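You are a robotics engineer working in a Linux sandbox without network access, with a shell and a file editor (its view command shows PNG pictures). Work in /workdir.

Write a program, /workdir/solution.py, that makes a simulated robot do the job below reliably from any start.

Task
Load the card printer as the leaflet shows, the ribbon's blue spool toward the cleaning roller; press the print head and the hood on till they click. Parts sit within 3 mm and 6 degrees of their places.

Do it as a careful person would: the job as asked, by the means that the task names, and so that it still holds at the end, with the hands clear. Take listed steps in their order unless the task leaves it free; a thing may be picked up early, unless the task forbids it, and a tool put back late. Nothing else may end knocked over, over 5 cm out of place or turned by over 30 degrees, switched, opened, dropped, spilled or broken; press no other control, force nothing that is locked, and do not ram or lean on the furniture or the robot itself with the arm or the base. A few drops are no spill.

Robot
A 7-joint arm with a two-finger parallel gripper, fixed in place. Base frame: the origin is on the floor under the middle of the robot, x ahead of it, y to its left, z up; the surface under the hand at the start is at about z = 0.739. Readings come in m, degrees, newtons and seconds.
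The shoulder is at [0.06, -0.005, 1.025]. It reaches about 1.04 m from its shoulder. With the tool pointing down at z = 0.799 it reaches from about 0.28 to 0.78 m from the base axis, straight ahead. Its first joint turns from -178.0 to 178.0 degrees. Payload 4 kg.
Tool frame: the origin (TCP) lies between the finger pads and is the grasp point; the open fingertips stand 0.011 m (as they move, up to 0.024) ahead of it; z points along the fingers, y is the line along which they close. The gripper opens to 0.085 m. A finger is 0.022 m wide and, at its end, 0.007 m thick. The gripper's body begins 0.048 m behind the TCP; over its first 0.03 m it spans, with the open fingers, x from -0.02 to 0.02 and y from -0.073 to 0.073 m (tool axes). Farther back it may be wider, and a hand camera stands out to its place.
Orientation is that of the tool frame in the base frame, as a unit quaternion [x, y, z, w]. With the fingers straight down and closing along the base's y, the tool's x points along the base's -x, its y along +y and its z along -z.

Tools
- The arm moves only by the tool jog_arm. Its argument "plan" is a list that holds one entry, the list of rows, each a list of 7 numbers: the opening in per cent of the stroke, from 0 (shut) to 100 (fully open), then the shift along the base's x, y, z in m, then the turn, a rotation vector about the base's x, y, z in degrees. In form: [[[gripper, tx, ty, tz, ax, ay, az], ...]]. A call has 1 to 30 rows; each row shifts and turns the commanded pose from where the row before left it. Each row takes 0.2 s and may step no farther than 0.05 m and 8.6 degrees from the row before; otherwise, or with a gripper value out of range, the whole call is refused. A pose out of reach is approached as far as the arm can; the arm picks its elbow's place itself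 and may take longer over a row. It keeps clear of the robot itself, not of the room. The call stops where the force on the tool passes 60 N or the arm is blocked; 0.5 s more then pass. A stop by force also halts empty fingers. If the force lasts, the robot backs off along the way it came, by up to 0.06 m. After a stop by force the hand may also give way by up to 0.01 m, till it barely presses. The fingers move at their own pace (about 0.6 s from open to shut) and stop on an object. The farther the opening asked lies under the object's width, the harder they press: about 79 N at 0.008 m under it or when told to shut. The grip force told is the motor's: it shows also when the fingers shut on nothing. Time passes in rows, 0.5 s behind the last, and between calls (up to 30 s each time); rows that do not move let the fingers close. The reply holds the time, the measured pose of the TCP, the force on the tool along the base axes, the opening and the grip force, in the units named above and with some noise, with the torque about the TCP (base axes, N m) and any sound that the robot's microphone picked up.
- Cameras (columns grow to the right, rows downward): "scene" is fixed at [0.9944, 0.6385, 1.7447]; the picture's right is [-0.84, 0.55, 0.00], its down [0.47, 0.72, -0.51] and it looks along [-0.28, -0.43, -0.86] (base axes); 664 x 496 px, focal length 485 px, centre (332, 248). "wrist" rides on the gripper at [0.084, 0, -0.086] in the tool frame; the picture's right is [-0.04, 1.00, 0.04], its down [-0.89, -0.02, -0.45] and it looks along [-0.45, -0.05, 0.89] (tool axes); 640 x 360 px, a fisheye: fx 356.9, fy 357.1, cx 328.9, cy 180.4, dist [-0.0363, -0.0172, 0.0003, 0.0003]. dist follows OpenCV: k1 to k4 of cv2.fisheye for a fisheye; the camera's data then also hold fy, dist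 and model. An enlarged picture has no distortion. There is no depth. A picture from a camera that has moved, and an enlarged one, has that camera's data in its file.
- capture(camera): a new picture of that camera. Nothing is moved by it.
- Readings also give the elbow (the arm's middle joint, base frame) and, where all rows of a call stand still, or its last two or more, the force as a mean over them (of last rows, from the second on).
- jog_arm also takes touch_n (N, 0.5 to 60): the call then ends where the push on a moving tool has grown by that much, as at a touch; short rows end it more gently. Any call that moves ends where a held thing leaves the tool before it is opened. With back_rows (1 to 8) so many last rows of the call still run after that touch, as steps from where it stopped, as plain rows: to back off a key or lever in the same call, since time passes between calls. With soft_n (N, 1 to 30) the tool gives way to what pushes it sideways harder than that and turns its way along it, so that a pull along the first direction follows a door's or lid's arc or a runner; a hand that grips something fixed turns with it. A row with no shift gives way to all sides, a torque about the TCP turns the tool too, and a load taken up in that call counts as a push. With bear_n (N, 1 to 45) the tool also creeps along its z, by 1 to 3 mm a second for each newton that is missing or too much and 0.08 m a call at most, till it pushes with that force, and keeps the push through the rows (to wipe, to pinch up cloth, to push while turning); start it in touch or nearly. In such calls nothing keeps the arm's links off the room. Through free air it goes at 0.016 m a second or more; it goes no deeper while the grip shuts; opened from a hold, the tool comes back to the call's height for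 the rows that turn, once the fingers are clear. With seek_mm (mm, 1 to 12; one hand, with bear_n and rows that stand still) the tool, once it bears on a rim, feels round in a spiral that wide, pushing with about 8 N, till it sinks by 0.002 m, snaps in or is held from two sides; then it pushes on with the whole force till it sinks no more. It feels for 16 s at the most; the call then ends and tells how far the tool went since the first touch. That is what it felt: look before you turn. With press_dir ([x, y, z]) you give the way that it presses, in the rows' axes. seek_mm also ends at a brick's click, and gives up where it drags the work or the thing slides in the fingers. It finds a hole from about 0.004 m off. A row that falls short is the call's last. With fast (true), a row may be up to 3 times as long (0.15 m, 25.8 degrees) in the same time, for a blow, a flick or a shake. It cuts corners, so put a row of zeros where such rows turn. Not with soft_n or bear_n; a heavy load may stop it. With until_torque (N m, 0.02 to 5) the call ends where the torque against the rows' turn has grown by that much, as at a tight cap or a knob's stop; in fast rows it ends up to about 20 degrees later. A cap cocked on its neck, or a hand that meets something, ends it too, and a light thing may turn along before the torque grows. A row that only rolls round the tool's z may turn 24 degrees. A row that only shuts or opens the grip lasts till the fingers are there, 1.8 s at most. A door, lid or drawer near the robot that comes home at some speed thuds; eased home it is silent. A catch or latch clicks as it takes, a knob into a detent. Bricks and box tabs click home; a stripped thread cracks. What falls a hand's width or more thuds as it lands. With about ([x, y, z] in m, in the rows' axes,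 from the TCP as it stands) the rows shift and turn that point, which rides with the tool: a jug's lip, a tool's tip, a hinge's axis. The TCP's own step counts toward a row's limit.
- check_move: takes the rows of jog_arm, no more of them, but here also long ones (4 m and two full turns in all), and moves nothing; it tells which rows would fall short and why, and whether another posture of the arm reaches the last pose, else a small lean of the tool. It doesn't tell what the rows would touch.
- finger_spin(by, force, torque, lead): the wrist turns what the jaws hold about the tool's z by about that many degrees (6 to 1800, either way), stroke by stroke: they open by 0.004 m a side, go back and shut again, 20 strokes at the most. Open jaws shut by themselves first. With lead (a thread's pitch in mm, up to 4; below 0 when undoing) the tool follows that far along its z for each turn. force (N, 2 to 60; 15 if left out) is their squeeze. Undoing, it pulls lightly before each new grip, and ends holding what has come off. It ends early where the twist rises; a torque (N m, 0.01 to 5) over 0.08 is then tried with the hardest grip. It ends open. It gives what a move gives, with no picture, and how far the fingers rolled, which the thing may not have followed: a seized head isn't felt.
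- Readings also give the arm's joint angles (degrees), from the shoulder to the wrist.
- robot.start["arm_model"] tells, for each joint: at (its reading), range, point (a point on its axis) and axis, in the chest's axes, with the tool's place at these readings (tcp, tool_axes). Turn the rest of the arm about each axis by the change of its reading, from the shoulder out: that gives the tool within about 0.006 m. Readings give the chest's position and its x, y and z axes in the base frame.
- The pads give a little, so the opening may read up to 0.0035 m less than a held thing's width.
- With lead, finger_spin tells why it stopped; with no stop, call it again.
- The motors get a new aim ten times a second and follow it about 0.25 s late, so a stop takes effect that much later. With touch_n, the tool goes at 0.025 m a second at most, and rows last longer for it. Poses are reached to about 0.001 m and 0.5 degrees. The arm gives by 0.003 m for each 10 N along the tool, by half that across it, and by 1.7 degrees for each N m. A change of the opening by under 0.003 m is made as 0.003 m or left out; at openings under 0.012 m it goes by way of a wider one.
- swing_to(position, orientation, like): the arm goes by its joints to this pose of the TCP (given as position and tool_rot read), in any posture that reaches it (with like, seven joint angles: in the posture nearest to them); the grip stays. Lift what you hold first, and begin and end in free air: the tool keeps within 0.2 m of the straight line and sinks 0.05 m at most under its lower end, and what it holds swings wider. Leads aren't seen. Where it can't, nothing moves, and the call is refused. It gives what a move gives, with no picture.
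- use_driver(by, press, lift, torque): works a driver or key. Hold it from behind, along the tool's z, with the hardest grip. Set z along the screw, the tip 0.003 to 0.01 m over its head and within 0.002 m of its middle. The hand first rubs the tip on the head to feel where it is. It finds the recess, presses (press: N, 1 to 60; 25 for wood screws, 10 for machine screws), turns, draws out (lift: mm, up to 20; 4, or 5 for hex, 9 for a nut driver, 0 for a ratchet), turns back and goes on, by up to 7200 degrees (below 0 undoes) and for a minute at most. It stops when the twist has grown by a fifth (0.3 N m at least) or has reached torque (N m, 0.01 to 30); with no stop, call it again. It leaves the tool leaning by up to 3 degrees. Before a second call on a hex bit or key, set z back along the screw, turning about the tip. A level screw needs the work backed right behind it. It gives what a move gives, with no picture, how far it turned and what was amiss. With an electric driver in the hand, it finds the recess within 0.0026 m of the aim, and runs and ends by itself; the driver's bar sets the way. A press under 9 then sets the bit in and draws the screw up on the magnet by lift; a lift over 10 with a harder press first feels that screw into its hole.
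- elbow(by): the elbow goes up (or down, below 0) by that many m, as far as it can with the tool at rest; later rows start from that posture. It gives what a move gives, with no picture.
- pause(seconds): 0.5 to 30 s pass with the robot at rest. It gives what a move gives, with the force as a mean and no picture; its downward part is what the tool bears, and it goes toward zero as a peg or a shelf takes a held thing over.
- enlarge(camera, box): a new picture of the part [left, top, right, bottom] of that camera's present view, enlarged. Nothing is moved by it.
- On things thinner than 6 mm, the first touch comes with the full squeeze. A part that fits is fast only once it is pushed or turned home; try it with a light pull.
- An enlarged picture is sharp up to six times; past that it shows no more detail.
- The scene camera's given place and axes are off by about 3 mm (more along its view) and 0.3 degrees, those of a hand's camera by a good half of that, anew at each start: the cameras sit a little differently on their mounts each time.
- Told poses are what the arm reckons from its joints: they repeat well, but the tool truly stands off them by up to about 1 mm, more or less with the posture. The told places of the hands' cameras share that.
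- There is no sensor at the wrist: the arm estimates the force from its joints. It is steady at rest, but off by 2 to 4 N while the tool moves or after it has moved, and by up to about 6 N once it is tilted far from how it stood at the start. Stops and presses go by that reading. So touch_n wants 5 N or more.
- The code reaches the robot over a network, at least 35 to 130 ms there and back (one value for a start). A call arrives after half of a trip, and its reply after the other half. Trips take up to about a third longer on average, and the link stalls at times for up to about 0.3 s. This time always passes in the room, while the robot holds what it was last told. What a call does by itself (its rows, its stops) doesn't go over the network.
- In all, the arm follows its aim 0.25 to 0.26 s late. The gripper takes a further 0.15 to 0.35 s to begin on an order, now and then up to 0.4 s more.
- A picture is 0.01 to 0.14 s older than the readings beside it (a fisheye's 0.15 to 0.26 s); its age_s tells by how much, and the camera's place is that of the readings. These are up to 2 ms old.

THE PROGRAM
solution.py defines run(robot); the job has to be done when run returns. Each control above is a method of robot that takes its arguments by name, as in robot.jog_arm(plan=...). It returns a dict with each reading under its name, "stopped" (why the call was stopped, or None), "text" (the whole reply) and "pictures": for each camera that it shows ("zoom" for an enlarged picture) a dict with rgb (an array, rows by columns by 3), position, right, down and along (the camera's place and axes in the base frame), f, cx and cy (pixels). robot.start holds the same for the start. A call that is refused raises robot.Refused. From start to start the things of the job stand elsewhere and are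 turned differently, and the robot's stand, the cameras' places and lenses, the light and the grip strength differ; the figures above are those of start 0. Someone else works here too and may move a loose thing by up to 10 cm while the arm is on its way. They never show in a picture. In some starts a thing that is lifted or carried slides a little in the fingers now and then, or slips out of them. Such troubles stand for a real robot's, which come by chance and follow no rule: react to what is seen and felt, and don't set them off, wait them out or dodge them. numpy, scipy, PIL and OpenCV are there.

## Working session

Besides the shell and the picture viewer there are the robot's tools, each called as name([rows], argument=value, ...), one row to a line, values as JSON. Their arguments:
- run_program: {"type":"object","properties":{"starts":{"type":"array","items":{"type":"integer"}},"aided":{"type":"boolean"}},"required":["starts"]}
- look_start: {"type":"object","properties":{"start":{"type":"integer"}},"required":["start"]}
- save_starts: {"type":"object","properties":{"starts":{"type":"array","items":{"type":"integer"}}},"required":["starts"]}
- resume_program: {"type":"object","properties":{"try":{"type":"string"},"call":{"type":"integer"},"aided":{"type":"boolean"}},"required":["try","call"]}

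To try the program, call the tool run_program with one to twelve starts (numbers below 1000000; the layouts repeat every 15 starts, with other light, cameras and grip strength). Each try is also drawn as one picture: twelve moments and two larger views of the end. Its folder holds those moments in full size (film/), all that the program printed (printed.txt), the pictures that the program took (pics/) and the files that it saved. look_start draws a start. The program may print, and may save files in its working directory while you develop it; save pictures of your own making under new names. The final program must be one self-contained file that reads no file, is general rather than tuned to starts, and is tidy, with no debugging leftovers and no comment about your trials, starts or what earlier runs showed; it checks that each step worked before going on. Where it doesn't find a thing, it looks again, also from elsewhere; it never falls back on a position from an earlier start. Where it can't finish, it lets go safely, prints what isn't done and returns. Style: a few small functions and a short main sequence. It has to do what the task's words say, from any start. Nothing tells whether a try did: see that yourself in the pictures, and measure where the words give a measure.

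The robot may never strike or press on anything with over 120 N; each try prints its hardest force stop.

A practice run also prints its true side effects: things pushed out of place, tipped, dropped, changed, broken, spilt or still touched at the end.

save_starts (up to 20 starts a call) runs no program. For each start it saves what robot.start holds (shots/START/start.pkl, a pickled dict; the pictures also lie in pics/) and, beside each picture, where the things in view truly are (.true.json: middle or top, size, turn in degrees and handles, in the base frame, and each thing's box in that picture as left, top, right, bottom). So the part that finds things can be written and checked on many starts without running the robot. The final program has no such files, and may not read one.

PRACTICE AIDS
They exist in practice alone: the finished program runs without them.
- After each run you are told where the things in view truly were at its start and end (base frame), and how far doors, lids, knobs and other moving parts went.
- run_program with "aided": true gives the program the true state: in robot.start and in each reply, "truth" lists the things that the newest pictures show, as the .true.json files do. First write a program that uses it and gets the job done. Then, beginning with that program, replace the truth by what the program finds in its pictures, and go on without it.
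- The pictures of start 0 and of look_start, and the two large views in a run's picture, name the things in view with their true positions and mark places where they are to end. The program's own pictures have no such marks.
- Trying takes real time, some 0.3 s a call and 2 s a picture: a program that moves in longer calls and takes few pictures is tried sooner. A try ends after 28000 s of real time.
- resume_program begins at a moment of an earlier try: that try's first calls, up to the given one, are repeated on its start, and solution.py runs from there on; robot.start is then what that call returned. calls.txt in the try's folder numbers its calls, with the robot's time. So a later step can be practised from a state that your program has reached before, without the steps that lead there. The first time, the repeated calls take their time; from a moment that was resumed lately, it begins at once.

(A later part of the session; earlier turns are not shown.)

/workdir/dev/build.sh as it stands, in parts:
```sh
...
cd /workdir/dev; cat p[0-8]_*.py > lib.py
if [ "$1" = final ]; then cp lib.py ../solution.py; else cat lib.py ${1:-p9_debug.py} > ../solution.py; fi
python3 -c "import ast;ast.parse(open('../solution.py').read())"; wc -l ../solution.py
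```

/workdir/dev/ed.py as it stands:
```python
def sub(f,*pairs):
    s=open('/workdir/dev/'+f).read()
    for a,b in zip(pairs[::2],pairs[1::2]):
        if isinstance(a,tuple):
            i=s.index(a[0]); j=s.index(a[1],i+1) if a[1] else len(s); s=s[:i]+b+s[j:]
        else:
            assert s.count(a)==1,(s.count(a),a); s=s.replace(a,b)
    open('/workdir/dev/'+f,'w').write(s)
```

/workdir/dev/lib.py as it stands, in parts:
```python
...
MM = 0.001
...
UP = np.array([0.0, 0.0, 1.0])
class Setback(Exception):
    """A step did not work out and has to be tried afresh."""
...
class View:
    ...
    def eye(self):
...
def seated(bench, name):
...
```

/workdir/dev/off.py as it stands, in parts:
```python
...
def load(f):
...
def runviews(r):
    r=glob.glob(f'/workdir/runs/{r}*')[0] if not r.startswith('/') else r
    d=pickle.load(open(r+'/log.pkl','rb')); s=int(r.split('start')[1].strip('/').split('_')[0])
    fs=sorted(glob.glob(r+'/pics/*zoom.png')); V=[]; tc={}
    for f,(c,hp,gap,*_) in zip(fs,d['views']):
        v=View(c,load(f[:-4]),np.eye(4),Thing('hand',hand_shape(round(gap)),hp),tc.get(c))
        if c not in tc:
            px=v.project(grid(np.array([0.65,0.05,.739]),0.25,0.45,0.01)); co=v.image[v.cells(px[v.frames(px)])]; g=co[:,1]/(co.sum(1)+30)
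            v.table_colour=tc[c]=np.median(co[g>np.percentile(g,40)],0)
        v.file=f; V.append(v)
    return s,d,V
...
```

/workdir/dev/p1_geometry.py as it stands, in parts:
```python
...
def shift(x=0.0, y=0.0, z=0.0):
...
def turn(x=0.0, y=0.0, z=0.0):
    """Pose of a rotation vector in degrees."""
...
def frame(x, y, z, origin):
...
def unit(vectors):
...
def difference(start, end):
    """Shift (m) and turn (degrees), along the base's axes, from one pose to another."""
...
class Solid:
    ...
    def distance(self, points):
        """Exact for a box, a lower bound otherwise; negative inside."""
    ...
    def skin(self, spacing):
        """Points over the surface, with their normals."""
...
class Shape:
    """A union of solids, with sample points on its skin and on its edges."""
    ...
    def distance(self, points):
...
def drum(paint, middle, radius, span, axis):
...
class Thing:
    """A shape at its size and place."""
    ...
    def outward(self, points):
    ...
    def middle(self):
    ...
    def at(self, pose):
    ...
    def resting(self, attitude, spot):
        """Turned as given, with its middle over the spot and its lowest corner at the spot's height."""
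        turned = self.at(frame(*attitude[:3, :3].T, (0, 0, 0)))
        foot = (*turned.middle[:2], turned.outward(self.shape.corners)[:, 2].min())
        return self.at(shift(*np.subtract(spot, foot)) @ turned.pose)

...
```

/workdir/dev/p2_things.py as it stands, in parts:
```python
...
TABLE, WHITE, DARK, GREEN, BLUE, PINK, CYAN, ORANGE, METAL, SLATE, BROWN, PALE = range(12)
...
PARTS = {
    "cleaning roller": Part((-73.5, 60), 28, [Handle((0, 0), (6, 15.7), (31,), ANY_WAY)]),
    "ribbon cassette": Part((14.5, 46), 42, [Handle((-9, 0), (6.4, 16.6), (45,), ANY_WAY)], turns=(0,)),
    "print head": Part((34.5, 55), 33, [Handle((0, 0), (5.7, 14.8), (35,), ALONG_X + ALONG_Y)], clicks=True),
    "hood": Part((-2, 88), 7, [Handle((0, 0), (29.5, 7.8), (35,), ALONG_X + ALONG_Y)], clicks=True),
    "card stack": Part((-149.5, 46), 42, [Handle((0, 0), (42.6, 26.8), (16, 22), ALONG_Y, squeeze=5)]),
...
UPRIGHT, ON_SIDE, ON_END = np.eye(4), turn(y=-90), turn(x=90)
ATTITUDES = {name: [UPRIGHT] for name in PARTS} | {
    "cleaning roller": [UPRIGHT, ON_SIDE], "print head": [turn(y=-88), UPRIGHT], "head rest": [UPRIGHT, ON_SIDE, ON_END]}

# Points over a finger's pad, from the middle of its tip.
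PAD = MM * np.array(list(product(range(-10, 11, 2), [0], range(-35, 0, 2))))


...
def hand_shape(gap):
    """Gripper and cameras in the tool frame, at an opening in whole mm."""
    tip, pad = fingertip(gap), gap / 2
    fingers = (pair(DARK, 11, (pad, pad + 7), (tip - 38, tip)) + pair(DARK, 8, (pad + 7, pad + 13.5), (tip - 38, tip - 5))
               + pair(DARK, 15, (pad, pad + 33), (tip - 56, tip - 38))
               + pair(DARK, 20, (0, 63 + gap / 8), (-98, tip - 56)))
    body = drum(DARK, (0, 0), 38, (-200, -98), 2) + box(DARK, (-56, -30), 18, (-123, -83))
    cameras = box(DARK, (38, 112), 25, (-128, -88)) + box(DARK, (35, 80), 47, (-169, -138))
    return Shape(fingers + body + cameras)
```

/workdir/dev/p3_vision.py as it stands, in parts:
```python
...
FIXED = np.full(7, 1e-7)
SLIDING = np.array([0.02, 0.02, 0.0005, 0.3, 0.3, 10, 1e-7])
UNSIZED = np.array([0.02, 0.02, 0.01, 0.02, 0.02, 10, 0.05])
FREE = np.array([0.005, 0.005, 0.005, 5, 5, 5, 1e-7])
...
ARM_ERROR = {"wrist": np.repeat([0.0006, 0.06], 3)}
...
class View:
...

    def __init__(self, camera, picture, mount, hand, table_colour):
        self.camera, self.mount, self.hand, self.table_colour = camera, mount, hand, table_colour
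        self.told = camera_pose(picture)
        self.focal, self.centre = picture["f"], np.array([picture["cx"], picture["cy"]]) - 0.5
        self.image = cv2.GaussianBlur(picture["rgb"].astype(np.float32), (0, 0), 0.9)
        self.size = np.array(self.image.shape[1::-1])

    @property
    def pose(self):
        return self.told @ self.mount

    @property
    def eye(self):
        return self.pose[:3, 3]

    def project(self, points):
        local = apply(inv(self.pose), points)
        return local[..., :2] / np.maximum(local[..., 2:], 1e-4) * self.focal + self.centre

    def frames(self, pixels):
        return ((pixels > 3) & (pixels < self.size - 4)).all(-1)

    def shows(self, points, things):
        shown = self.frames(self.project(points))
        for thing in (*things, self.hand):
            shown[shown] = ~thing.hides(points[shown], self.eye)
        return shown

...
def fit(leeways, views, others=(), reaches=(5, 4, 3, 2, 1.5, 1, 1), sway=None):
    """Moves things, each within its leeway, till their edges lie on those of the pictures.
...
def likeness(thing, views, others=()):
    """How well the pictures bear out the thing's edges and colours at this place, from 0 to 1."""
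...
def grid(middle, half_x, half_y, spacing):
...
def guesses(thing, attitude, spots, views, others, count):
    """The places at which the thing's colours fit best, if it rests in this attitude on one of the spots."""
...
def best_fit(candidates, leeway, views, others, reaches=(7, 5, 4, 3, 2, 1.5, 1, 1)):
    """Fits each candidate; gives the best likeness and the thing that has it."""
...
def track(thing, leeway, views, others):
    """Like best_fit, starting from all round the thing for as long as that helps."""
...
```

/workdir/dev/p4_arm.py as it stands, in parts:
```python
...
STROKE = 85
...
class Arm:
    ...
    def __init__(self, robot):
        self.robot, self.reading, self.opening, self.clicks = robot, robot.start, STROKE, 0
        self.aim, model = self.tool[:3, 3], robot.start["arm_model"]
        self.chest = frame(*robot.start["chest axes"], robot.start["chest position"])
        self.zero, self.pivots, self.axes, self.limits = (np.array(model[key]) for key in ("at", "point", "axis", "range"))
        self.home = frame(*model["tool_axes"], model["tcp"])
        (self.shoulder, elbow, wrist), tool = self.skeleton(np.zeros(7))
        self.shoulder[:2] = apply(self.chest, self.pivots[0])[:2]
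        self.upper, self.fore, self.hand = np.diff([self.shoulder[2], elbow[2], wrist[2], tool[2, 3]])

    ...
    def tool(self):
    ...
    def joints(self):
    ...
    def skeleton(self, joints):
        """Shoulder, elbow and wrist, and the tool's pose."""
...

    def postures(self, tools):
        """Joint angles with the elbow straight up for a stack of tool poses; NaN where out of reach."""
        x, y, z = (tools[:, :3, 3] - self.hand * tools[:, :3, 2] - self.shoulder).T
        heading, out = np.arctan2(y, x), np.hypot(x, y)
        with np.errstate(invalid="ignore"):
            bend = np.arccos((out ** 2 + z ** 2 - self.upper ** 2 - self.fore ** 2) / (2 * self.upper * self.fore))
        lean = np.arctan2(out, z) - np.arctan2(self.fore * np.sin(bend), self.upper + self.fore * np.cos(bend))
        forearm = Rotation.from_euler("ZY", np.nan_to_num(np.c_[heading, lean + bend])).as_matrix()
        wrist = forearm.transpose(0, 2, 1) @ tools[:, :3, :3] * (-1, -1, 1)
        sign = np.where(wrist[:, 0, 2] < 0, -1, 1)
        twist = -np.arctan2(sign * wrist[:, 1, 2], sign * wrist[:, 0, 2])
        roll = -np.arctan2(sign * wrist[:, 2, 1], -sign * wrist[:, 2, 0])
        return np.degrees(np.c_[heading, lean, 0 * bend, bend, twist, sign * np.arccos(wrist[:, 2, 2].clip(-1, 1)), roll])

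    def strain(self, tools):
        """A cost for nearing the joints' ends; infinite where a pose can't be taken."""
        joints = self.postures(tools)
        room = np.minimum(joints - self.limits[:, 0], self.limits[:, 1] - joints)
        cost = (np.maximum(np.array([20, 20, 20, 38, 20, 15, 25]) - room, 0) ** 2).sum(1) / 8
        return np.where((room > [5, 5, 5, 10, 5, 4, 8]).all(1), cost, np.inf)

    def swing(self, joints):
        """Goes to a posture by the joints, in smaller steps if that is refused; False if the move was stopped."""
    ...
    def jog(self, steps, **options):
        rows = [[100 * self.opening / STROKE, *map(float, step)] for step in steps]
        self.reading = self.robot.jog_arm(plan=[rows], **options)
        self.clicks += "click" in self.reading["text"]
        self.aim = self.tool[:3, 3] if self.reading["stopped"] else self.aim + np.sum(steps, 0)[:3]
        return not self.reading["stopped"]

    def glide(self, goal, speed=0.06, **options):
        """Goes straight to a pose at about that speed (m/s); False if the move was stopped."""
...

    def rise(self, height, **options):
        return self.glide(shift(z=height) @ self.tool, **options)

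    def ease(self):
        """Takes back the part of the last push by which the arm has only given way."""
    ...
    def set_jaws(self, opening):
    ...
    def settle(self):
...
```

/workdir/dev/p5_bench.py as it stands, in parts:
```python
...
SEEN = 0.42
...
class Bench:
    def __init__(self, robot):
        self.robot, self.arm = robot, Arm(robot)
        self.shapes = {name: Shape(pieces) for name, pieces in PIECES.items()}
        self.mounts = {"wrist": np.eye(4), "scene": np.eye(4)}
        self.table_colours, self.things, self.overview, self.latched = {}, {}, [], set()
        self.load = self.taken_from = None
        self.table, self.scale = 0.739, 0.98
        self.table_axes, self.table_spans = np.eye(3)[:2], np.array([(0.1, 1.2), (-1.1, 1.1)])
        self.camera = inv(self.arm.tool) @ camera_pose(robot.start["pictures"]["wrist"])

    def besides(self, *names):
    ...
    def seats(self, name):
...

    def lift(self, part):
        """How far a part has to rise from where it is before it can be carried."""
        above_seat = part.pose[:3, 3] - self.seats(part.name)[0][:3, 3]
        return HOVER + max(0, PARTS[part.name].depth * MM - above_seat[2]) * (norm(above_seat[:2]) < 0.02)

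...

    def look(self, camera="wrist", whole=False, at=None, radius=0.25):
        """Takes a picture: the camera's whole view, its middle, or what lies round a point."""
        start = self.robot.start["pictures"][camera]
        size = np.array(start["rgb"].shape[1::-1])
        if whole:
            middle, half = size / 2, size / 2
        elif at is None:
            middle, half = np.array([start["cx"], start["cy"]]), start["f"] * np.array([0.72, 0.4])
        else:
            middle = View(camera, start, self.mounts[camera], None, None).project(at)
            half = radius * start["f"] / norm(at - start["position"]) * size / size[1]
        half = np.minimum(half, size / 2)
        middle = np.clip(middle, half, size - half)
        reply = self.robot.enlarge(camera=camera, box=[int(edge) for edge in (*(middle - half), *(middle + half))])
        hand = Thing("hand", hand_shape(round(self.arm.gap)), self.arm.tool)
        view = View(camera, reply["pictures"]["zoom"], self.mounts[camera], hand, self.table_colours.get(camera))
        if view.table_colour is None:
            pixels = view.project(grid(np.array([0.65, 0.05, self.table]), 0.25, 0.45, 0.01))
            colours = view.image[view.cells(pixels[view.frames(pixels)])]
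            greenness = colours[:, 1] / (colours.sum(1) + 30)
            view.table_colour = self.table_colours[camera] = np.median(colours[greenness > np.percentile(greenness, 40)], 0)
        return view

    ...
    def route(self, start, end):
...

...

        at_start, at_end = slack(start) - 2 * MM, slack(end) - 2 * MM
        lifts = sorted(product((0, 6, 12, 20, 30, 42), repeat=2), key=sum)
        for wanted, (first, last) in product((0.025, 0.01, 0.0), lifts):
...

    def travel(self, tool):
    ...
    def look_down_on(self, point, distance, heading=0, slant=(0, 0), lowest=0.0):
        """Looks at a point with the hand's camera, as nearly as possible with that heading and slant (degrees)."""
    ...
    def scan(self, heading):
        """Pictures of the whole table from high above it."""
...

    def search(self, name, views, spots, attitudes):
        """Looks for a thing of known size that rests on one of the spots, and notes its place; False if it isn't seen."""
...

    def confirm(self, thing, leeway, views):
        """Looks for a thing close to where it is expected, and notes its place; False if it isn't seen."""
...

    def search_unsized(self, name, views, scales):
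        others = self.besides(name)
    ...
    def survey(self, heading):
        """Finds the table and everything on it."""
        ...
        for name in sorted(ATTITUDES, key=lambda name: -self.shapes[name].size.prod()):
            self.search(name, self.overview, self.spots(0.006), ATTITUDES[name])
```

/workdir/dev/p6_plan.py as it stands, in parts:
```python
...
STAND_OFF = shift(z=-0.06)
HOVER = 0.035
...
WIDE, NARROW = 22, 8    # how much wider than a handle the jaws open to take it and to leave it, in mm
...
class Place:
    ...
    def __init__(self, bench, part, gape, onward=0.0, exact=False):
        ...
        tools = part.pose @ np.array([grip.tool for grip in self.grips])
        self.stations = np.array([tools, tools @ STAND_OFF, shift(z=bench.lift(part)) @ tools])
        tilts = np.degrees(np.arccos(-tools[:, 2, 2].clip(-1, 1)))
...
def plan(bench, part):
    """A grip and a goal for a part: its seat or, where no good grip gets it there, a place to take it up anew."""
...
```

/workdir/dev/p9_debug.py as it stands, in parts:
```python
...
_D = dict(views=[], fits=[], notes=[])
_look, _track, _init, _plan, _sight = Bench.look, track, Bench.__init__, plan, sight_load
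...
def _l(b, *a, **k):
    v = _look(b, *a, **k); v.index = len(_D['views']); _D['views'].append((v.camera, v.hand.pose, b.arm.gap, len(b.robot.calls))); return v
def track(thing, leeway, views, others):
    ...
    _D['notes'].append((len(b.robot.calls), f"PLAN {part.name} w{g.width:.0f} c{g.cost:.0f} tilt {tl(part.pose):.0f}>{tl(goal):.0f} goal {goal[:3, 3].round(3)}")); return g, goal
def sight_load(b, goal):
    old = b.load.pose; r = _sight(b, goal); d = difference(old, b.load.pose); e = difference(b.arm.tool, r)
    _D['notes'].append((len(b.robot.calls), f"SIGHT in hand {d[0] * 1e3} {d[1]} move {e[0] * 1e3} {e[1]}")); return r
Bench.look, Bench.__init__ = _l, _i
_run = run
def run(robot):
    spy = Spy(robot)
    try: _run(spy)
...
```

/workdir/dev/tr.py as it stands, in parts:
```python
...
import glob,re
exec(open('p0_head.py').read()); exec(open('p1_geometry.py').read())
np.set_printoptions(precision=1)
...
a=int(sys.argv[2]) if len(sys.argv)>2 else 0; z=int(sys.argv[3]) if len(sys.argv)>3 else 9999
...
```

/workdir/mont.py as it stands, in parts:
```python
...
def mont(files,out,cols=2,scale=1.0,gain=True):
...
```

```bash
cd /workdir/dev && python3 - <<'E'
from ed import sub
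sub('p2_things.py','''    return Shape(fingers + body + cameras)
''','''    return Shape(fingers + body + cameras)


@lru_cache(maxsize=None)
def link_shape(length):
    return Shape(drum(WHITE, (0, 0), 50, (-45, length), 2))


def link(start, end):
    """One of the arm's links."""
    z = unit(end - start)
    x = unit(np.cross(z, (0.1, 1, 0.1)))
    return Thing("arm", link_shape(round(norm(end - start) / MM, -1)), frame(x, np.cross(z, x), z, start))
''')
sub('p3_vision.py','mount, hand, table_colour):\n        self.camera, self.mount, self.hand, self.table_colour = camera, mount, hand, table_colour',
'mount, limbs, table_colour):\n        self.camera, self.mount, self.limbs, self.table_colour = camera, mount, limbs, table_colour',
'''        for thing in (*things, self.hand):
            shown''','''        for thing in (*things, *self.limbs):
            shown''','''        for thing in (*things, self.hand):
            for corners''','''        for thing in (*things, *self.limbs):
            for corners''',
'SLIDING = np.array([0.02, 0.02, 0.0005, 0.3, 0.3, 10, 1e-7])','SLIDING = np.array([0.02, 0.02, 1e-7, 1e-7, 1e-7, 10, 1e-7])')
sub('p4_arm.py','self.opening, self.clicks = robot, robot.start, STROKE, 0','self.opening, self.clicked = robot, robot.start, STROKE, False',
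'''self.clicks += "click" in self.reading["text"]''','''self.clicked |= any(sound in self.reading.get("heard", "") for sound in ("snap", "click"))''',
('''    @property
    def push(self):''','''    @property
    def gap'''),'''    @property
    def force(self):
        return np.array(self.reading.get("mean force", self.reading["wrist_force"]))

    @property
    def holding(self):
        return self.gap > self.opening + 0.8 and self.reading["gripper_force"] > 5

''','''    def postures(self''','''    def limbs(self):
        """The hand and the links, as they stand in the cameras' way."""
        shoulder, elbow, wrist = self.skeleton(self.joints)[0]
        return [Thing("hand", hand_shape(round(self.gap)), self.tool),
                link(shoulder, elbow), link(elbow, wrist), link(wrist, wrist + 0.11 * self.tool[:3, 2])]

    def postures(self''',
'''        return np.where((room >''','''        cost += np.maximum(18 - abs(joints[:, 5]), 0) ** 2 / 8
        return np.where((room >''','"""A cost for nearing the joints\' ends; infinite','"""A cost for nearing the joints\' ends or a straight wrist; infinite')
sub('p1_geometry.py','''    @property
    def radius(self):
        return self.shape.radius * self.scale
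''','''    @property
    def radius(self):
        return self.shape.radius * self.scale

    @property
    def foot(self):
        """The point under its middle at the height of its lowest corner."""
        return np.array([*self.middle[:2], self.outward(self.shape.corners)[:, 2].min()])

    def near(self, pose, distance, angle):
        return norm(self.at(pose).middle - self.middle) < distance and norm(difference(self.pose, pose)[1]) < angle
''','''        foot = (*turned.middle[:2], turned.outward(self.shape.corners)[:, 2].min())
        return self.at(shift(*np.subtract(spot, foot)) @ turned.pose)''','''        return self.at(shift(*(spot - turned.foot)) @ turned.pose)''',
'"""Turned as given, with its middle over the spot and its lowest corner at the spot\'s height."""','"""Turned as given, with its foot on the spot."""')
sub('p5_bench.py','''        hand = Thing("hand", hand_shape(round(self.arm.gap)), self.arm.tool)
''','','self.mounts[camera], hand, self','self.mounts[camera], self.arm.limbs(), self',
'self.overview, self.latched = {}, {}, [], set()','self.overview, self.done = {}, {}, [], []',
('    def lift(self','    def look(self'),'''    def seated(self, part):
        return any(part.near(seat, 3 * MM, 6) for seat in self.seats(part.name))

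    def sunk(self, part):
        """How deep a part is in its pocket."""
        above_seat = part.foot - self.seats(part.name)[0][:3, 3]
        return max(0, PARTS[part.name].depth * MM - above_seat[2]) * (norm(above_seat[:2]) < 0.02)

    def on_table(self, thing):
        return thing.foot[2] < self.table + 8 * MM

    def note(self, thing):
        """Notes a thing's place; what is in the printer goes along with it."""
        if thing.name == "printer":
            move = thing.pose @ inv(self.things["printer"].pose)
            self.things.update({name: self.things[name].at(move @ self.things[name].pose) for name in self.done})
        self.things[thing.name] = thing

''',
('    def search(self','    def search_unsized'),'''    def confirm(self, thing, views):
        """Looks for a thing close to where it is expected, and notes its place; False if it isn't seen."""
        score, thing = track(thing, SLIDING if self.on_table(thing) else FREE, views, self.besides(thing.name))
        if score > SEEN:
            self.note(thing)
        return score > SEEN

    def search(self, thing, views, spots, attitudes):
        """Looks for a thing that rests on one of the spots, and notes its place; False if it isn't seen."""
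        others = self.besides(thing.name)
        candidates = [guess for attitude in attitudes for guess in guesses(thing, attitude, spots, views, others, 6)]
        return bool(candidates) and self.confirm(best_fit(candidates, SLIDING, views, others)[1], views)

    def search_table(self, name):
        return self.search(Thing(name, self.shapes[name], UPRIGHT, self.scale), self.overview, self.spots(0.006), ATTITUDES[name])

    def follow(self, thing, views):
        """Looks for a thing where it was, and then round about; False if it isn't seen."""
        spots = grid(np.array([*thing.middle[:2], self.table]), 0.14, 0.14, max(0.005, thing.radius / 20))
        return self.confirm(thing, views) or self.search(thing, views, spots, ATTITUDES.get(thing.name, [UPRIGHT]))

    def check_on(self, things, views):
        """Follows up those of the things that the first picture should show, but doesn't."""
        for thing in things:
            shown = views[0].shows(thing.outward(thing.shape.skin[:100]), self.besides(thing.name))
            if shown.mean() > 0.5 and likeness(thing, views[:1], self.besides(thing.name)) < SEEN:
                self.follow(thing, views)

''','self.search(name, self.overview, self.spots(0.006), ATTITUDES[name])','self.search_table(name)')
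sub('p6_plan.py','shift(z=bench.lift(part))','shift(z=bench.sunk(part) + HOVER)')
sub('p9_debug.py','v.hand.pose, b.arm.gap, len(b.robot.calls))','v.limbs[0].pose, b.arm.gap, len(b.robot.calls), b.arm.skeleton(b.arm.joints)[0])',
('def sight_load(b','Bench.look, Bench.__init__ = _l'),'''def sight_load(b):
    old, P = b.load.pose, b.things['printer'].pose; r = _sight(b); d = difference(old, b.load.pose); e = difference(P, b.things['printer'].pose)
    _D['notes'].append((len(b.robot.calls), f"SIGHT in hand {d[0] * 1e3} {d[1]} printer {e[0][:2] * 1e3} {e[1][2]:.2f}")); return r
''')
sub('off.py',"for f,(c,hp,gap,*_) in","for f,(c,hp,gap,*rest) in","Thing('hand',hand_shape(round(gap)),hp),","[Thing('hand',hand_shape(round(gap)),hp)]+([link(*rest[1][:2]),link(*rest[1][1:]),link(rest[1][2],rest[1][2]+.11*hp[:3,2])] if len(rest)>1 and np.ndim(rest[1])==2 else []),")
E
cat > p7_job.py <<'E'
# ---------------------------------------------------------------- the steps

HEADINGS = (0, 0, 60, -60, 120, -120, 0, 180)   # one for each attempt: the side from which the camera looks
HARDEST_PRESS = 52


def locate(bench, name, heading):
    """Finds a part where it was last seen or else anywhere on the table, and checks on its neighbours."""
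    if part := bench.things.get(name):
        views = [bench.look_down_on(part.middle, 0.3, heading), bench.look("scene", at=part.middle)]
        if bench.follow(part, views):
            bench.check_on(bench.besides(name, *bench.done), views)
            return bench.things[name]
        del bench.things[name]
    bench.scan(heading)
    if not bench.search_table(name):
        raise Setback("it is not to be seen")
    return bench.things[name]


def pick(bench, part, grip):
    """Takes a part up, looking twice on the way whether it still lies there."""
    arm = bench.arm
    arm.set_jaws(grip.width + WIDE)
    bench.travel(part.pose @ grip.tool @ STAND_OFF)
    for tolerance in (10, 5):
        if not (bench.confirm(part, [bench.look()]) and bench.things[part.name].near(part.pose, tolerance * MM, tolerance)):
            raise Setback("it no longer lies where it was seen")
        part = bench.things[part.name]
        if not arm.glide(part.pose @ grip.tool, touch_n=8):
            raise Setback("the fingers met something on the way to it")
    arm.set_jaws(grip.width - grip.squeeze)
    if not (arm.holding and (grip.skew or abs(arm.gap - grip.width) < 4)):
        raise Setback("the jaws did not close on its handle")
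    if grip.skew:
        turned = [part.at(part.pose @ turn(z=share * grip.skew)) for share in np.linspace(0, 1, 5)]
        part = best_fit(turned, SLIDING, [bench.look()], bench.besides(part.name))[1]
    bench.load, bench.taken_from = part.at(inv(arm.tool) @ part.pose), part.pose
    del bench.things[part.name]
    if not (arm.rise(bench.sunk(part) + HOVER, touch_n=10) and arm.holding):
        raise Setback("it did not come up with the hand")


def sight_load(bench):
    """Measures how the load sits in the fingers; what the printer shows of the arm's own error is counted in."""
    arm, printer = bench.arm, bench.things["printer"]
    if not arm.holding:
        raise Setback("it slipped out of the fingers")
    part = bench.load.at(arm.tool @ bench.load.pose)
    views = [bench.look(), bench.look("scene", at=part.middle, radius=0.13)]
    score, part = track(part, FREE, views, bench.besides())
    if score < SEEN:
        raise Setback("it does not sit in the fingers as it should")
    if printer.distance(part.middle[None], 0.15)[0] < 0.12:
        part, printer = fit({part: FREE, printer: SLIDING}, views, bench.besides("printer"), (3, 2, 1.5, 1, 1, 1), ARM_ERROR)
        bench.note(printer)
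    bench.load = part.at(inv(arm.tool) @ part.pose)


def let_go(bench, gape):
    """Takes the pressure off, opens the jaws by that much and draws the hand back."""
    arm = bench.arm
    arm.ease()
    if bench.load:
        bench.note(bench.load.at(arm.tool @ bench.load.pose))
        bench.load = None
    arm.set_jaws(arm.gap + gape)
    arm.glide(arm.tool @ STAND_OFF)


def set_down(bench, goal):
    """Stands the load on the table, turned as it hangs once it is over its goal."""
    arm, part = bench.arm, bench.load.at(goal)
    bench.travel(shift(z=HOVER) @ goal @ inv(bench.load.pose))
    sight_load(bench)
    yaw = difference(goal, arm.tool @ bench.load.pose)[1][2]
    target = part.resting(turn(z=yaw) @ goal, part.foot).pose @ inv(bench.load.pose)
    arm.glide(shift(z=HOVER / 2) @ target)
    arm.glide(shift(z=-4 * MM) @ target, speed=0.015, touch_n=8)
    let_go(bench, WIDE)


def press(arm, free_force, lowest):
    """Pushes straight down, ever harder, till something clicks."""
    for _ in range(30):
        force = arm.force - free_force
        if arm.clicked or force[2] > HARDEST_PRESS or arm.tool[2, 3] < lowest:
            return
        step = np.r_[force[:2] / 6, -np.clip((HARDEST_PRESS - force[2]) / 6, 0.8, 3)] * MM
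        if not arm.glide(shift(*step) @ arm.tool):
            return


def insert(bench, goal):
    """Carries the load over its seat, lines it up by sight, lowers it, presses it home if need be, and lets go."""
    arm, name, printer = bench.arm, bench.load.name, bench.things["printer"]
    depth, in_printer = bench.sunk(bench.load.at(goal)), inv(printer.pose) @ goal

    def target(height):
        return shift(z=height) @ bench.things["printer"].pose @ in_printer @ inv(bench.load.pose)

    bench.check_on([printer], [bench.look("scene", at=printer.middle)])
    bench.travel(target(depth + HOVER))
    sight_load(bench)
    arm.glide(target(depth + HOVER - 5 * MM))
    for _ in range(3):
        if not arm.glide(target(depth + 5 * MM), touch_n=12):
            raise Setback("it met something above its seat")
        sight_load(bench)
        arm.glide(target(depth + 4 * MM))
        free_force, arm.clicked = arm.force, False
        arm.glide(target(-4 * MM), speed=0.015, touch_n=14)
        if arm.tool[2, 3] < target(11 * MM if PARTS[name].clicks else 2.5 * MM)[2, 3]:
            break
    else:
        raise Setback("it does not go down into its seat")
    if PARTS[name].clicks:
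        press(arm, free_force, target(-6 * MM)[2, 3])
    let_go(bench, NARROW)


def installed(bench, name):
    """Whether a part that has just been let go is home: by its click, or else by sight."""
    if PARTS[name].clicks:
        return bench.arm.clicked
    part = bench.things[name]
    views = [bench.look(), bench.look("scene", at=part.middle, radius=0.13)]
    return bench.confirm(part, views) and bench.seated(bench.things[name])


def install(bench, name):
    for heading in HEADINGS:
        try:
            part = locate(bench, name, heading)
            if bench.seated(part) and not PARTS[name].clicks:
                return True
            grip, goal = plan(bench, part)
            pick(bench, part, grip)
            if bench.on_table(part.at(goal)):
                set_down(bench, goal)
            else:
                insert(bench, goal)
                if installed(bench, name):
                    return True
                print(f"{name}: not home")
        except (Setback, bench.robot.Refused) as setback:
            print(f"{name}: {setback}")
            return False
    return False


E
cat > p8_run.py <<'E'
def run(robot):
    bench = Bench(robot)
    bench.survey(0)
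    for name in PARTS:
        if not install(bench, name):
            return
        bench.done.append(name)
E
./build.sh; python3 lint.py
```

```text
1208 ../solution.py
unused globals: ['json', 'time']
unused methods: []
```

run_program(starts=[3,12,10])

```text
start 3: the program ran to its end; ended at 137 s after 50 calls; force stops 0; side effects: none; picture: runs/013_start3/film.png
truly, at the start (base frame, m): cleaning roller middle [0.698, -0.286, 0.77], turned 78.0 degrees; ribbon cassette middle [0.762, 0.323, 0.778], turned 7.0 degrees; blank card stack middle [0.473, 0.026, 0.764], turned 113.0 degrees; card weight middle [0.626, -0.387, 0.759], turned 178.0 degrees; card catcher middle [0.639, 0.369, 0.763], turned 95.0 degrees; print head middle [0.52, -0.29, 0.754], turned 38.0 degrees; printer hood middle [0.384, 0.267, 0.774], turned -58.0 degrees; card printer leaflet middle [0.301, -0.127, 0.885], turned 88.0 degrees; card printer middle [0.634, -0.032, 0.792], turned 100.0 degrees
truly, at the end (base frame, m): cleaning roller middle [0.72, -0.298, 0.77], turned 67.0 degrees; ribbon cassette middle [0.762, 0.323, 0.778], turned 7.0 degrees; blank card stack middle [0.473, 0.026, 0.764], turned 113.0 degrees; card weight middle [0.626, -0.387, 0.759], turned 178.0 degrees; card catcher middle [0.639, 0.369, 0.763], turned 95.0 degrees; print head middle [0.52, -0.29, 0.754], turned 38.0 degrees; printer hood middle [0.384, 0.267, 0.774], turned -58.0 degrees; card printer middle [0.634, -0.032, 0.792], turned 100.0 degrees; print head rest middle [0.498, -0.367, 0.754], turned 86.0 degrees; card printer leaflet middle [0.301, -0.127, 0.885], turned 88.0 degrees
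cleaning roller: the arm was stopped on its way: the held thing left the tool; the commanded pose is now the measured one

start 12: the program ran to its end; ended at 216 s after 102 calls; force stops 0; side effects: none; picture: runs/013_start12/film.png
truly, at the start (base frame, m): cleaning roller middle [0.464, 0.076, 0.772], turned -83.0 degrees; ribbon cassette middle [0.791, -0.339, 0.78], turned -74.0 degrees; blank card stack middle [0.636, -0.388, 0.767], turned -18.0 degrees; card weight middle [0.457, 0.293, 0.762], turned 5.0 degrees; card catcher middle [0.68, 0.162, 0.766], turned 34.0 degrees; print head middle [0.734, 0.366, 0.758], turned 13.0 degrees; printer hood middle [0.476, -0.522, 0.776], turned 180.0 degrees
truly, at the end (base frame, m): cleaning roller middle [0.616, -0.058, 0.828], turned -95.0 degrees; ribbon cassette middle [0.608, -0.139, 0.823], turned -95.0 degrees; blank card stack middle [0.636, -0.388, 0.767], turned -18.0 degrees; card weight middle [0.457, 0.293, 0.762], turned 5.0 degrees; card catcher middle [0.68, 0.162, 0.766], turned 34.0 degrees; print head middle [0.65, 0.389, 0.758], turned 14.0 degrees; printer hood middle [0.476, -0.522, 0.776], turned 180.0 degrees; print head rest middle [0.692, 0.263, 0.772], turned -89.0 degrees; card printer leaflet middle [0.913, 0.017, 0.879], turned -89.0 degrees; card printer middle [0.61, -0.126, 0.793], turned -95.0 degrees
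print head: it no longer lies where it was seen

start 10: the program ran to its end; ended at 211 s after 78 calls; force stops 0; side effects: cp ribbon is still touched; picture: runs/013_start10/film.png
truly, at the start (base frame, m): cleaning roller middle [0.516, 0.036, 0.76], turned -122.0 degrees; ribbon cassette middle [0.72, 0.749, 0.769], turned 80.0 degrees; blank card stack middle [0.643, -0.138, 0.754], turned 144.0 degrees; card weight middle [0.708, 0.594, 0.749], turned -132.0 degrees; card catcher middle [0.507, 0.236, 0.753], turned 60.0 degrees; print head middle [0.417, -0.12, 0.744], turned 10.0 degrees; printer hood middle [0.42, 0.532, 0.764], turned -109.0 degrees; card printer leaflet middle [0.346, 0.174, 0.862], turned 86.0 degrees; card printer middle [0.699, 0.266, 0.783], turned 64.0 degrees; print head rest middle [0.523, -0.077, 0.744], turned 92.0 degrees
truly, at the end (base frame, m): cleaning roller middle [0.667, 0.199, 0.822], turned -116.0 degrees; ribbon cassette middle [0.716, 0.746, 0.779], turned 80.0 degrees; blank card stack middle [0.643, -0.138, 0.754], turned 144.0 degrees; card weight middle [0.708, 0.594, 0.749], turned -132.0 degrees; card catcher middle [0.507, 0.236, 0.753], turned 60.0 degrees; print head middle [0.417, -0.12, 0.744], turned 10.0 degrees; printer hood middle [0.42, 0.532, 0.764], turned -109.0 degrees
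ribbon cassette: it did not come up with the hand
```

```bash
cd /workdir/dev; for r in ../runs/013*; do echo $r; python3 tr.py $(basename $r) | cut -c1-150; done
```

```text
../runs/013_start10
   38 PLAN cleaning roller w12 c9 tilt 0>0 goal [0.67 0.2 0.8 ]
   68 PLAN ribbon cassette w36 c115 tilt 65>65 goal [0.6 0.48 0.73]
78 glide<rise [0.0 0.0 35.0] g24 [706.3 717.2 812.9] F[1.2 -2.3 -1.5] gap36.7/58 stopped in row 5: the arm was blocked; the commanded pose is
../runs/013_start12
   38 PLAN cleaning roller w11 c10 tilt 0>0 goal [ 0.61 -0.06 0.81]
   68 PLAN ribbon cassette w12 c13 tilt 25>25 goal [ 0.61 -0.14 0.79]
   98 PLAN print head w28 c37 tilt 43>45 goal [ 0.61 -0.16 0.8 ]
   fit print head [37] 0.08 [12.3 -13.7 0.0] [0.0 0.0 -10.1]
../runs/013_start3
   38 PLAN cleaning roller w32 c19 tilt 10>10 goal [ 0.65 -0.1 0.81]
50 swing<travel<insert  [712.4 -290.9 911.3] F[0.2 -1.6 0.0] gap19.1/0 the held thing left the tool; the commanded pose is now the 
```

```bash
cd /workdir/dev && python3 tr.py 013_start10 69 80 | cut -c1-170; python3 - <<'E'
from u import *
import glob
d=pickle.load(open('../runs/013_start10/log.pkl','rb'))
for c in d['calls'][70:]:
    if 'elbow' in c[2]: print(c[2]['t'],c[2]['joint angles'],c[2]['elbow'],c[2]['torque'])
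print(d['calls'][-1][2]['text'][-250:])
fs=sorted(glob.glob('../runs/013_start10/pics/*zoom.png')); g=sorted(glob.glob('../runs/013_start10/film/*')); print(g[-3:])
mont(fs[-2:]+g[-1:],'/tmp/a.png',3,.75)
E
```

```text
69 settle<set_jaws [0.0 0.0 0.0] g58 [629.3 661.4 913.0] F[1.8 -2.7 0.0] gap58.7/0 
70 swing<travel<pick  [686.7 672.4 825.7] F[0.5 -3.4 0.9] gap58.7/0 
71 settle<travel [0.0 0.0 0.0] g58 [686.4 672.7 825.9] F[0.4 -3.5 0.7] gap58.7/0 
   fit ribbon cassette [26] 0.62 [-0.6 -0.7 -0.0] [0.0 0.0 0.2]
73 glide<pick [23.6 48.3 -25.3] g58 [709.9 721.5 799.6] F[0.8 -3.0 1.1] gap58.7/0 
   fit ribbon cassette [27] 0.61 [-0.3 -0.1 -0.0] [0.0 -0.0 -0.1]
75 glide<pick [-0.3 -0.6 1.0] g58 [709.4 720.6 800.9] F[0.9 -2.6 0.5] gap58.7/0 
76 settle<set_jaws [0.0 0.0 0.0] g24 [709.5 720.6 801.0] F[2.0 -1.9 0.6] gap36.7/58 
78 glide<rise [0.0 0.0 35.0] g24 [706.3 717.2 812.9] F[1.2 -2.3 -1.5] gap36.7/58 stopped in row 5: the arm was blocked; the commanded pose is
200.4 [39.0, 73.8, -1.3, 52.4, 70.3, -23.8, -56.2] [0.3771, 0.2499, 1.1419] [-0.17, 0.16, 0.12]
204.4 [43.0, 85.4, 7.7, 28.5, 90.5, -23.3, -87.9] [0.3698, 0.282, 1.0579] [-0.34, 0.2, 0.18]
206.1 [42.7, 85.4, 7.5, 28.5, 90.4, -24.2, -87.8] [0.372, 0.28, 1.0579] [-0.24, 0.11, 0.11]
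207.9 [42.7, 85.4, 7.5, 28.4, 90.4, -24.2, -87.6] [0.372, 0.28, 1.0579] [-0.32, 0.06, 0.09]
211.2 [43.3, 83.0, 9.8, 30.5, 92.4, -25.3, -92.0] [0.3681, 0.2831, 1.0751] [-0.3, 0.22, 0.12]
ts allow a turn about the tool's z of: [80.0, -270.0]
chest position: [0.0, 0.0, 1.0249]
chest axes: [[1.0, 0.0, 0.0], [0.0, 1.0, 0.0], [0.0, 0.0, 1.0]]
stops so far: 1
stopped in row 5: the arm was blocked; the commanded pose is now the measured one
['../runs/013_start10/film/09_184s.png', '../runs/013_start10/film/10_196s.png', '../runs/013_start10/film/11_211s.png']
```

View /tmp/a.png

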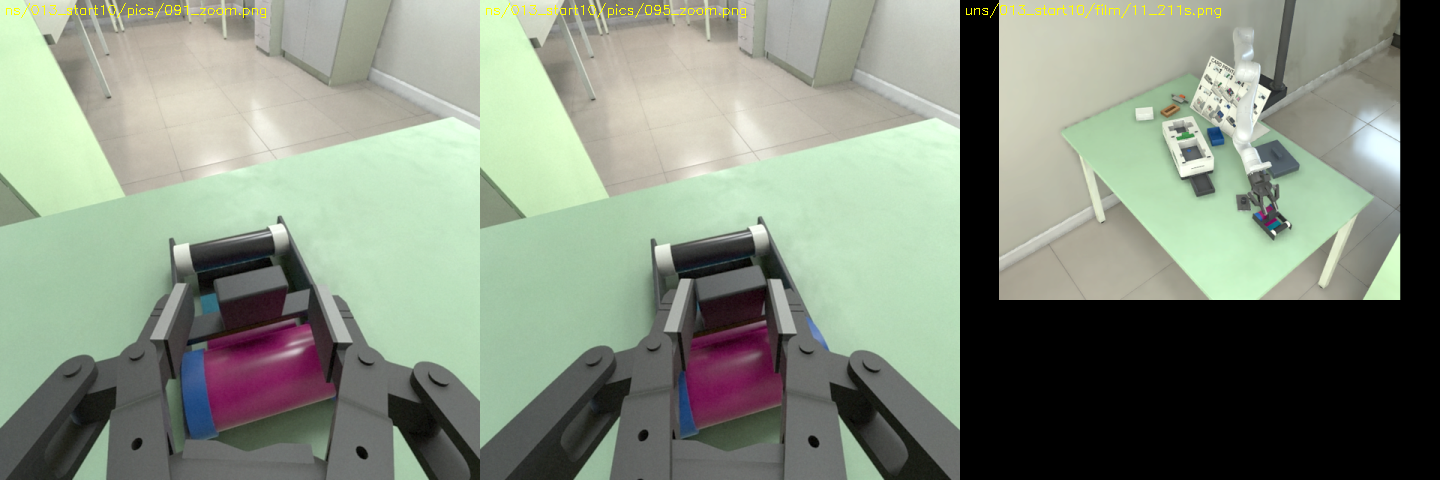

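```bash
cd /workdir && cat > solution.py <<'E'
import numpy as np
def run(robot):
    print('arm_model' in robot.start)
    def jog(d,n,**k):
        r=robot.jog_arm(plan=[[[28,*d,0,0,0]]*n+[[28,0,0,0,0,0,0]]*2],**k)
        print(d,n,k,r['t'],r['position'],r['joint angles'][1:4],r['stopped'])
    print(robot.check_move(plan=[[[28,0,0,.007,0,0,0]]*5])['text'][-200:])
    jog([0,0,.003],6,touch_n=10)
    jog([0,0,.003],6,touch_n=10)
    jog([0,0,-.003],11,touch_n=10)
    jog([0,0,.011],3)
    jog([0,0,-.011],3)
    jog([0,0,.011],3,touch_n=10)
E
```

```text
(no output)
```

resume_program(try="013_start10", call=77)

```text
start 10: the program ran to its end; ended at 222 s after 7 calls; force stops 0; side effects: cp ribbon is still touched; picture: runs/014_start10/film.png
truly, at the start (base frame, m): cleaning roller middle [0.516, 0.036, 0.76], turned -122.0 degrees; ribbon cassette middle [0.72, 0.749, 0.769], turned 80.0 degrees; blank card stack middle [0.643, -0.138, 0.754], turned 144.0 degrees; card weight middle [0.708, 0.594, 0.749], turned -132.0 degrees; card catcher middle [0.507, 0.236, 0.753], turned 60.0 degrees; print head middle [0.417, -0.12, 0.744], turned 10.0 degrees; printer hood middle [0.42, 0.532, 0.764], turned -109.0 degrees; card printer leaflet middle [0.346, 0.174, 0.862], turned 86.0 degrees; card printer middle [0.699, 0.266, 0.783], turned 64.0 degrees; print head rest middle [0.523, -0.077, 0.744], turned 92.0 degrees
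truly, at the end (base frame, m): cleaning roller middle [0.667, 0.199, 0.822], turned -116.0 degrees; ribbon cassette middle [0.715, 0.745, 0.775], turned 80.0 degrees; blank card stack middle [0.643, -0.138, 0.754], turned 144.0 degrees; card weight middle [0.708, 0.594, 0.749], turned -132.0 degrees; card catcher middle [0.507, 0.236, 0.753], turned 60.0 degrees; print head middle [0.417, -0.12, 0.744], turned 10.0 degrees; printer hood middle [0.42, 0.532, 0.764], turned -109.0 degrees
True
every row is in reach
[0, 0, 0.003] 6 {'touch_n': 10} 210.3 [0.7067, 0.7186, 0.8032] [84.3, 8.4, 29.7] None
[0, 0, 0.003] 6 {'touch_n': 10} 212.5 [0.7065, 0.7179, 0.8171] [82.6, 9.4, 30.8] None
[0, 0, -0.003] 11 {'touch_n': 10} 215.7 [0.7094, 0.7204, 0.8035] [85.0, 8.3, 28.7] None
[0, 0, 0.011] 3 {} 217.8 [0.7054, 0.717, 0.8106] [83.1, 10.3, 30.7] stopped in row 5: the arm was blocked; the commanded pose is now the measured one
[0, 0, -0.011] 3 {} 219.4 [0.7084, 0.721, 0.8009] [85.5, 8.3, 28.5] None
[0, 0, 0.011] 3 {'touch_n': 10} 221.7 [0.7053, 0.7164, 0.808] [83.2, 10.6, 30.9] None
```

```bash
cd /workdir && cat > solution.py <<'E'
import numpy as np
def run(robot):
    g=[70]
    def jog(d,n,z=2,**k):
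        r=robot.jog_arm(plan=[[[g[0],*d,0,0,0]]*n+[[g[0],0,0,0,0,0,0]]*z],**k)
        print(g,d[2]*n,r['position'],r['tool_rot'],r['wrist_force'][2],r['joint angles'][1:6],r['stopped'] and 'STOP')
    jog([0,0,0],3)
    jog([0,0,.003],6)
    jog([0,0,-.003],6)
    g[0]=28
    jog([0,0,0],3)
    jog([0,0,.003],6)
    jog([0,0,0],25)
    jog([0,0,.001],25)
    jog([0,0,.001],25)
E
```

```text
(no output)
```

resume_program(try="013_start10", call=77)

```text
start 10: the program ran to its end; ended at 238 s after 8 calls; force stops 0; side effects: cp ribbon is still touched; picture: runs/015_start10/film.png
truly, at the start (base frame, m): cleaning roller middle [0.516, 0.036, 0.76], turned -122.0 degrees; ribbon cassette middle [0.72, 0.749, 0.769], turned 80.0 degrees; blank card stack middle [0.643, -0.138, 0.754], turned 144.0 degrees; card weight middle [0.708, 0.594, 0.749], turned -132.0 degrees; card catcher middle [0.507, 0.236, 0.753], turned 60.0 degrees; print head middle [0.417, -0.12, 0.744], turned 10.0 degrees; printer hood middle [0.42, 0.532, 0.764], turned -109.0 degrees; card printer leaflet middle [0.346, 0.174, 0.862], turned 86.0 degrees; card printer middle [0.699, 0.266, 0.783], turned 64.0 degrees; print head rest middle [0.523, -0.077, 0.744], turned 92.0 degrees
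truly, at the end (base frame, m): cleaning roller middle [0.667, 0.199, 0.822], turned -116.0 degrees; ribbon cassette middle [0.719, 0.749, 0.826], turned 80.0 degrees; blank card stack middle [0.643, -0.138, 0.754], turned 144.0 degrees; card weight middle [0.708, 0.594, 0.749], turned -132.0 degrees; card catcher middle [0.507, 0.236, 0.753], turned 60.0 degrees; print head middle [0.417, -0.12, 0.744], turned 10.0 degrees; printer hood middle [0.42, 0.532, 0.764], turned -109.0 degrees
[70] 0 [0.7094, 0.7207, 0.8009] [0.71, 0.453, 0.453, -0.291] 0.3 [85.4, 7.4, 28.4, 90.4, -24.2] None
[70] 0.018000000000000002 [0.7098, 0.7205, 0.8192] [0.71, 0.454, 0.453, -0.292] 0.5 [83.4, 8.2, 29.8, 91.1, -24.6] None
[70] -0.018000000000000002 [0.7097, 0.7207, 0.8008] [0.71, 0.454, 0.453, -0.292] 0.1 [85.4, 7.7, 28.4, 90.1, -24.3] None
[28] 0 [0.7098, 0.7206, 0.8009] [0.71, 0.454, 0.453, -0.292] 0.3 [85.4, 7.7, 28.4, 90.1, -24.3] None
[28] 0.018000000000000002 [0.7072, 0.7186, 0.8066] [0.714, 0.454, 0.447, -0.29] -2.7 [84.0, 8.5, 30.0, 90.9, -24.6] None
[28] 0 [0.7095, 0.7213, 0.8216] [0.712, 0.454, 0.451, -0.291] -3.2 [83.2, 9.5, 29.4, 91.9, -25.1] None
[28] 0.025 [0.7092, 0.72, 0.8408] [0.713, 0.455, 0.447, -0.291] -0.9 [81.0, 10.9, 30.8, 93.3, -25.9] None
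[28] 0.025 [0.7088, 0.7203, 0.8583] [0.715, 0.455, 0.445, -0.29] -3.3 [79.4, 12.9, 31.0, 95.1, -26.9] None
```

```bash
cd /workdir/dev && python3 - <<'E'
from ed import sub
sub('p4_arm.py','''    def rise(self''','''    def line_up(self, goal):
        """Goes to a pose and makes up for what the arm falls short."""
        for _ in range(4):
            self.glide(goal, speed=0.02)
            if norm(difference(self.tool, goal)[0][:2]) < 0.5 * MM:
                break

    def rise(self''')
sub('p2_things.py','''

# Points over a finger's pad''','''
TUMBLED = [UPRIGHT] + [turn(x=tilt) @ turn(z=side) for tilt, step in ((20, 45), (42, 45), (66, 90), (90, 90)) for side in range(0, 360, step)]

# Points over a finger's pad''')
sub('p5_bench.py','''    def check_on(self''','''    def search_fallen(self, thing, views):
        """Looks round about for a thing in any attitude, also on top of others; False if it isn't seen."""
        spots = grid(np.array([*thing.middle[:2], self.table]), 0.14, 0.14, 0.008)
        spots = np.concatenate([spots + height * UP for height in np.arange(0, 0.125, 0.0145)])
        others = self.besides(thing.name)
        candidates = [guess for attitude in TUMBLED for guess in guesses(thing, attitude, spots, views, [], 6)
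                      if all(other.distance(guess.outward(guess.shape.skin[:100])).min() > -0.01 for other in others)]
        score, found = best_fit(candidates, 2 * FREE, views, others)
        if score > SEEN / 2:
            score, found = track(found, FREE, views, others)
        if score > SEEN:
            self.note(found)
        return score > SEEN

    def check_on(self''','(0, 6, 12, 20, 30, 42), repeat=2','(0, 3, 6, 10, 15, 22, 30, 42), repeat=2')
sub('p7_job.py','HEADINGS = (0, 0, 60, -60, 120, -120, 0, 180)   #','HEADINGS = (0, 0, 0, 60, -60, 120, -120, 0, 60, -60)    #',
'''        if bench.follow(part, views):
''','''        if bench.follow(part, views) or bench.search_fallen(part, views + [
                bench.look_down_on(part.middle, 0.36, heading, (slant, 0)) for slant in (-25, 25)]):
''',
'''    if not (arm.rise(bench.sunk(part) + HOVER, touch_n=10) and arm.holding):
''','''    arm.rise(bench.sunk(part) + HOVER, speed=0.02, touch_n=10)
    if "force" in (arm.reading["stopped"] or "") or not arm.holding:
''',
'bench.travel(shift(z=HOVER) @ goal @','bench.travel(shift(z=bench.sunk(part) + HOVER) @ goal @',
'arm.glide(shift(z=HOVER / 2) @ target)','arm.glide(shift(z=bench.sunk(part) + HOVER / 2) @ target)',
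'arm.glide(target(depth + 4 * MM))','arm.line_up(target(depth + 4 * MM))',
'def install(bench, name):','''def recover(bench):
    """Leaves the hand empty and clear after a setback; a load goes back to where it came from."""
    arm = bench.arm
    arm.settle()
    if bench.load and arm.holding:
        try:
            return set_down(bench, bench.taken_from)
        except Setback:
            if arm.holding:
                arm.rise(bench.table - arm.tool[2, 3], touch_n=8)
    let_go(bench, NARROW)


def install(bench, name):''','''            print(f"{name}: {setback}")
            return False
''','''            print(f"{name}: {setback}")
            recover(bench)
''')
sub('p9_debug.py','_run = run\n','_run = run\nHEADINGS = HEADINGS[:5]\n')
E
cat > p8_run.py <<'E'
def survey(bench):
    for heading in (0, 60, -60):
        try:
            bench.survey(heading)
            return True
        except (Setback, bench.robot.Refused) as setback:
            print(f"survey: {setback}")
    return False


def run(robot):
    bench = Bench(robot)
    if survey(bench):
        for name in PARTS:
            if not install(bench, name):
                break
            bench.done.append(name)
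    bench.arm.swing(bench.arm.joints - 10 * np.eye(7)[1])
    missing = [name for name in PARTS if name not in bench.done]
    print("Not done: " + ", ".join(missing) if missing else "The printer is loaded.")
E
./build.sh; python3 lint.py
```

```text
1259 ../solution.py
unused globals: ['json', 'time']
unused methods: []
```

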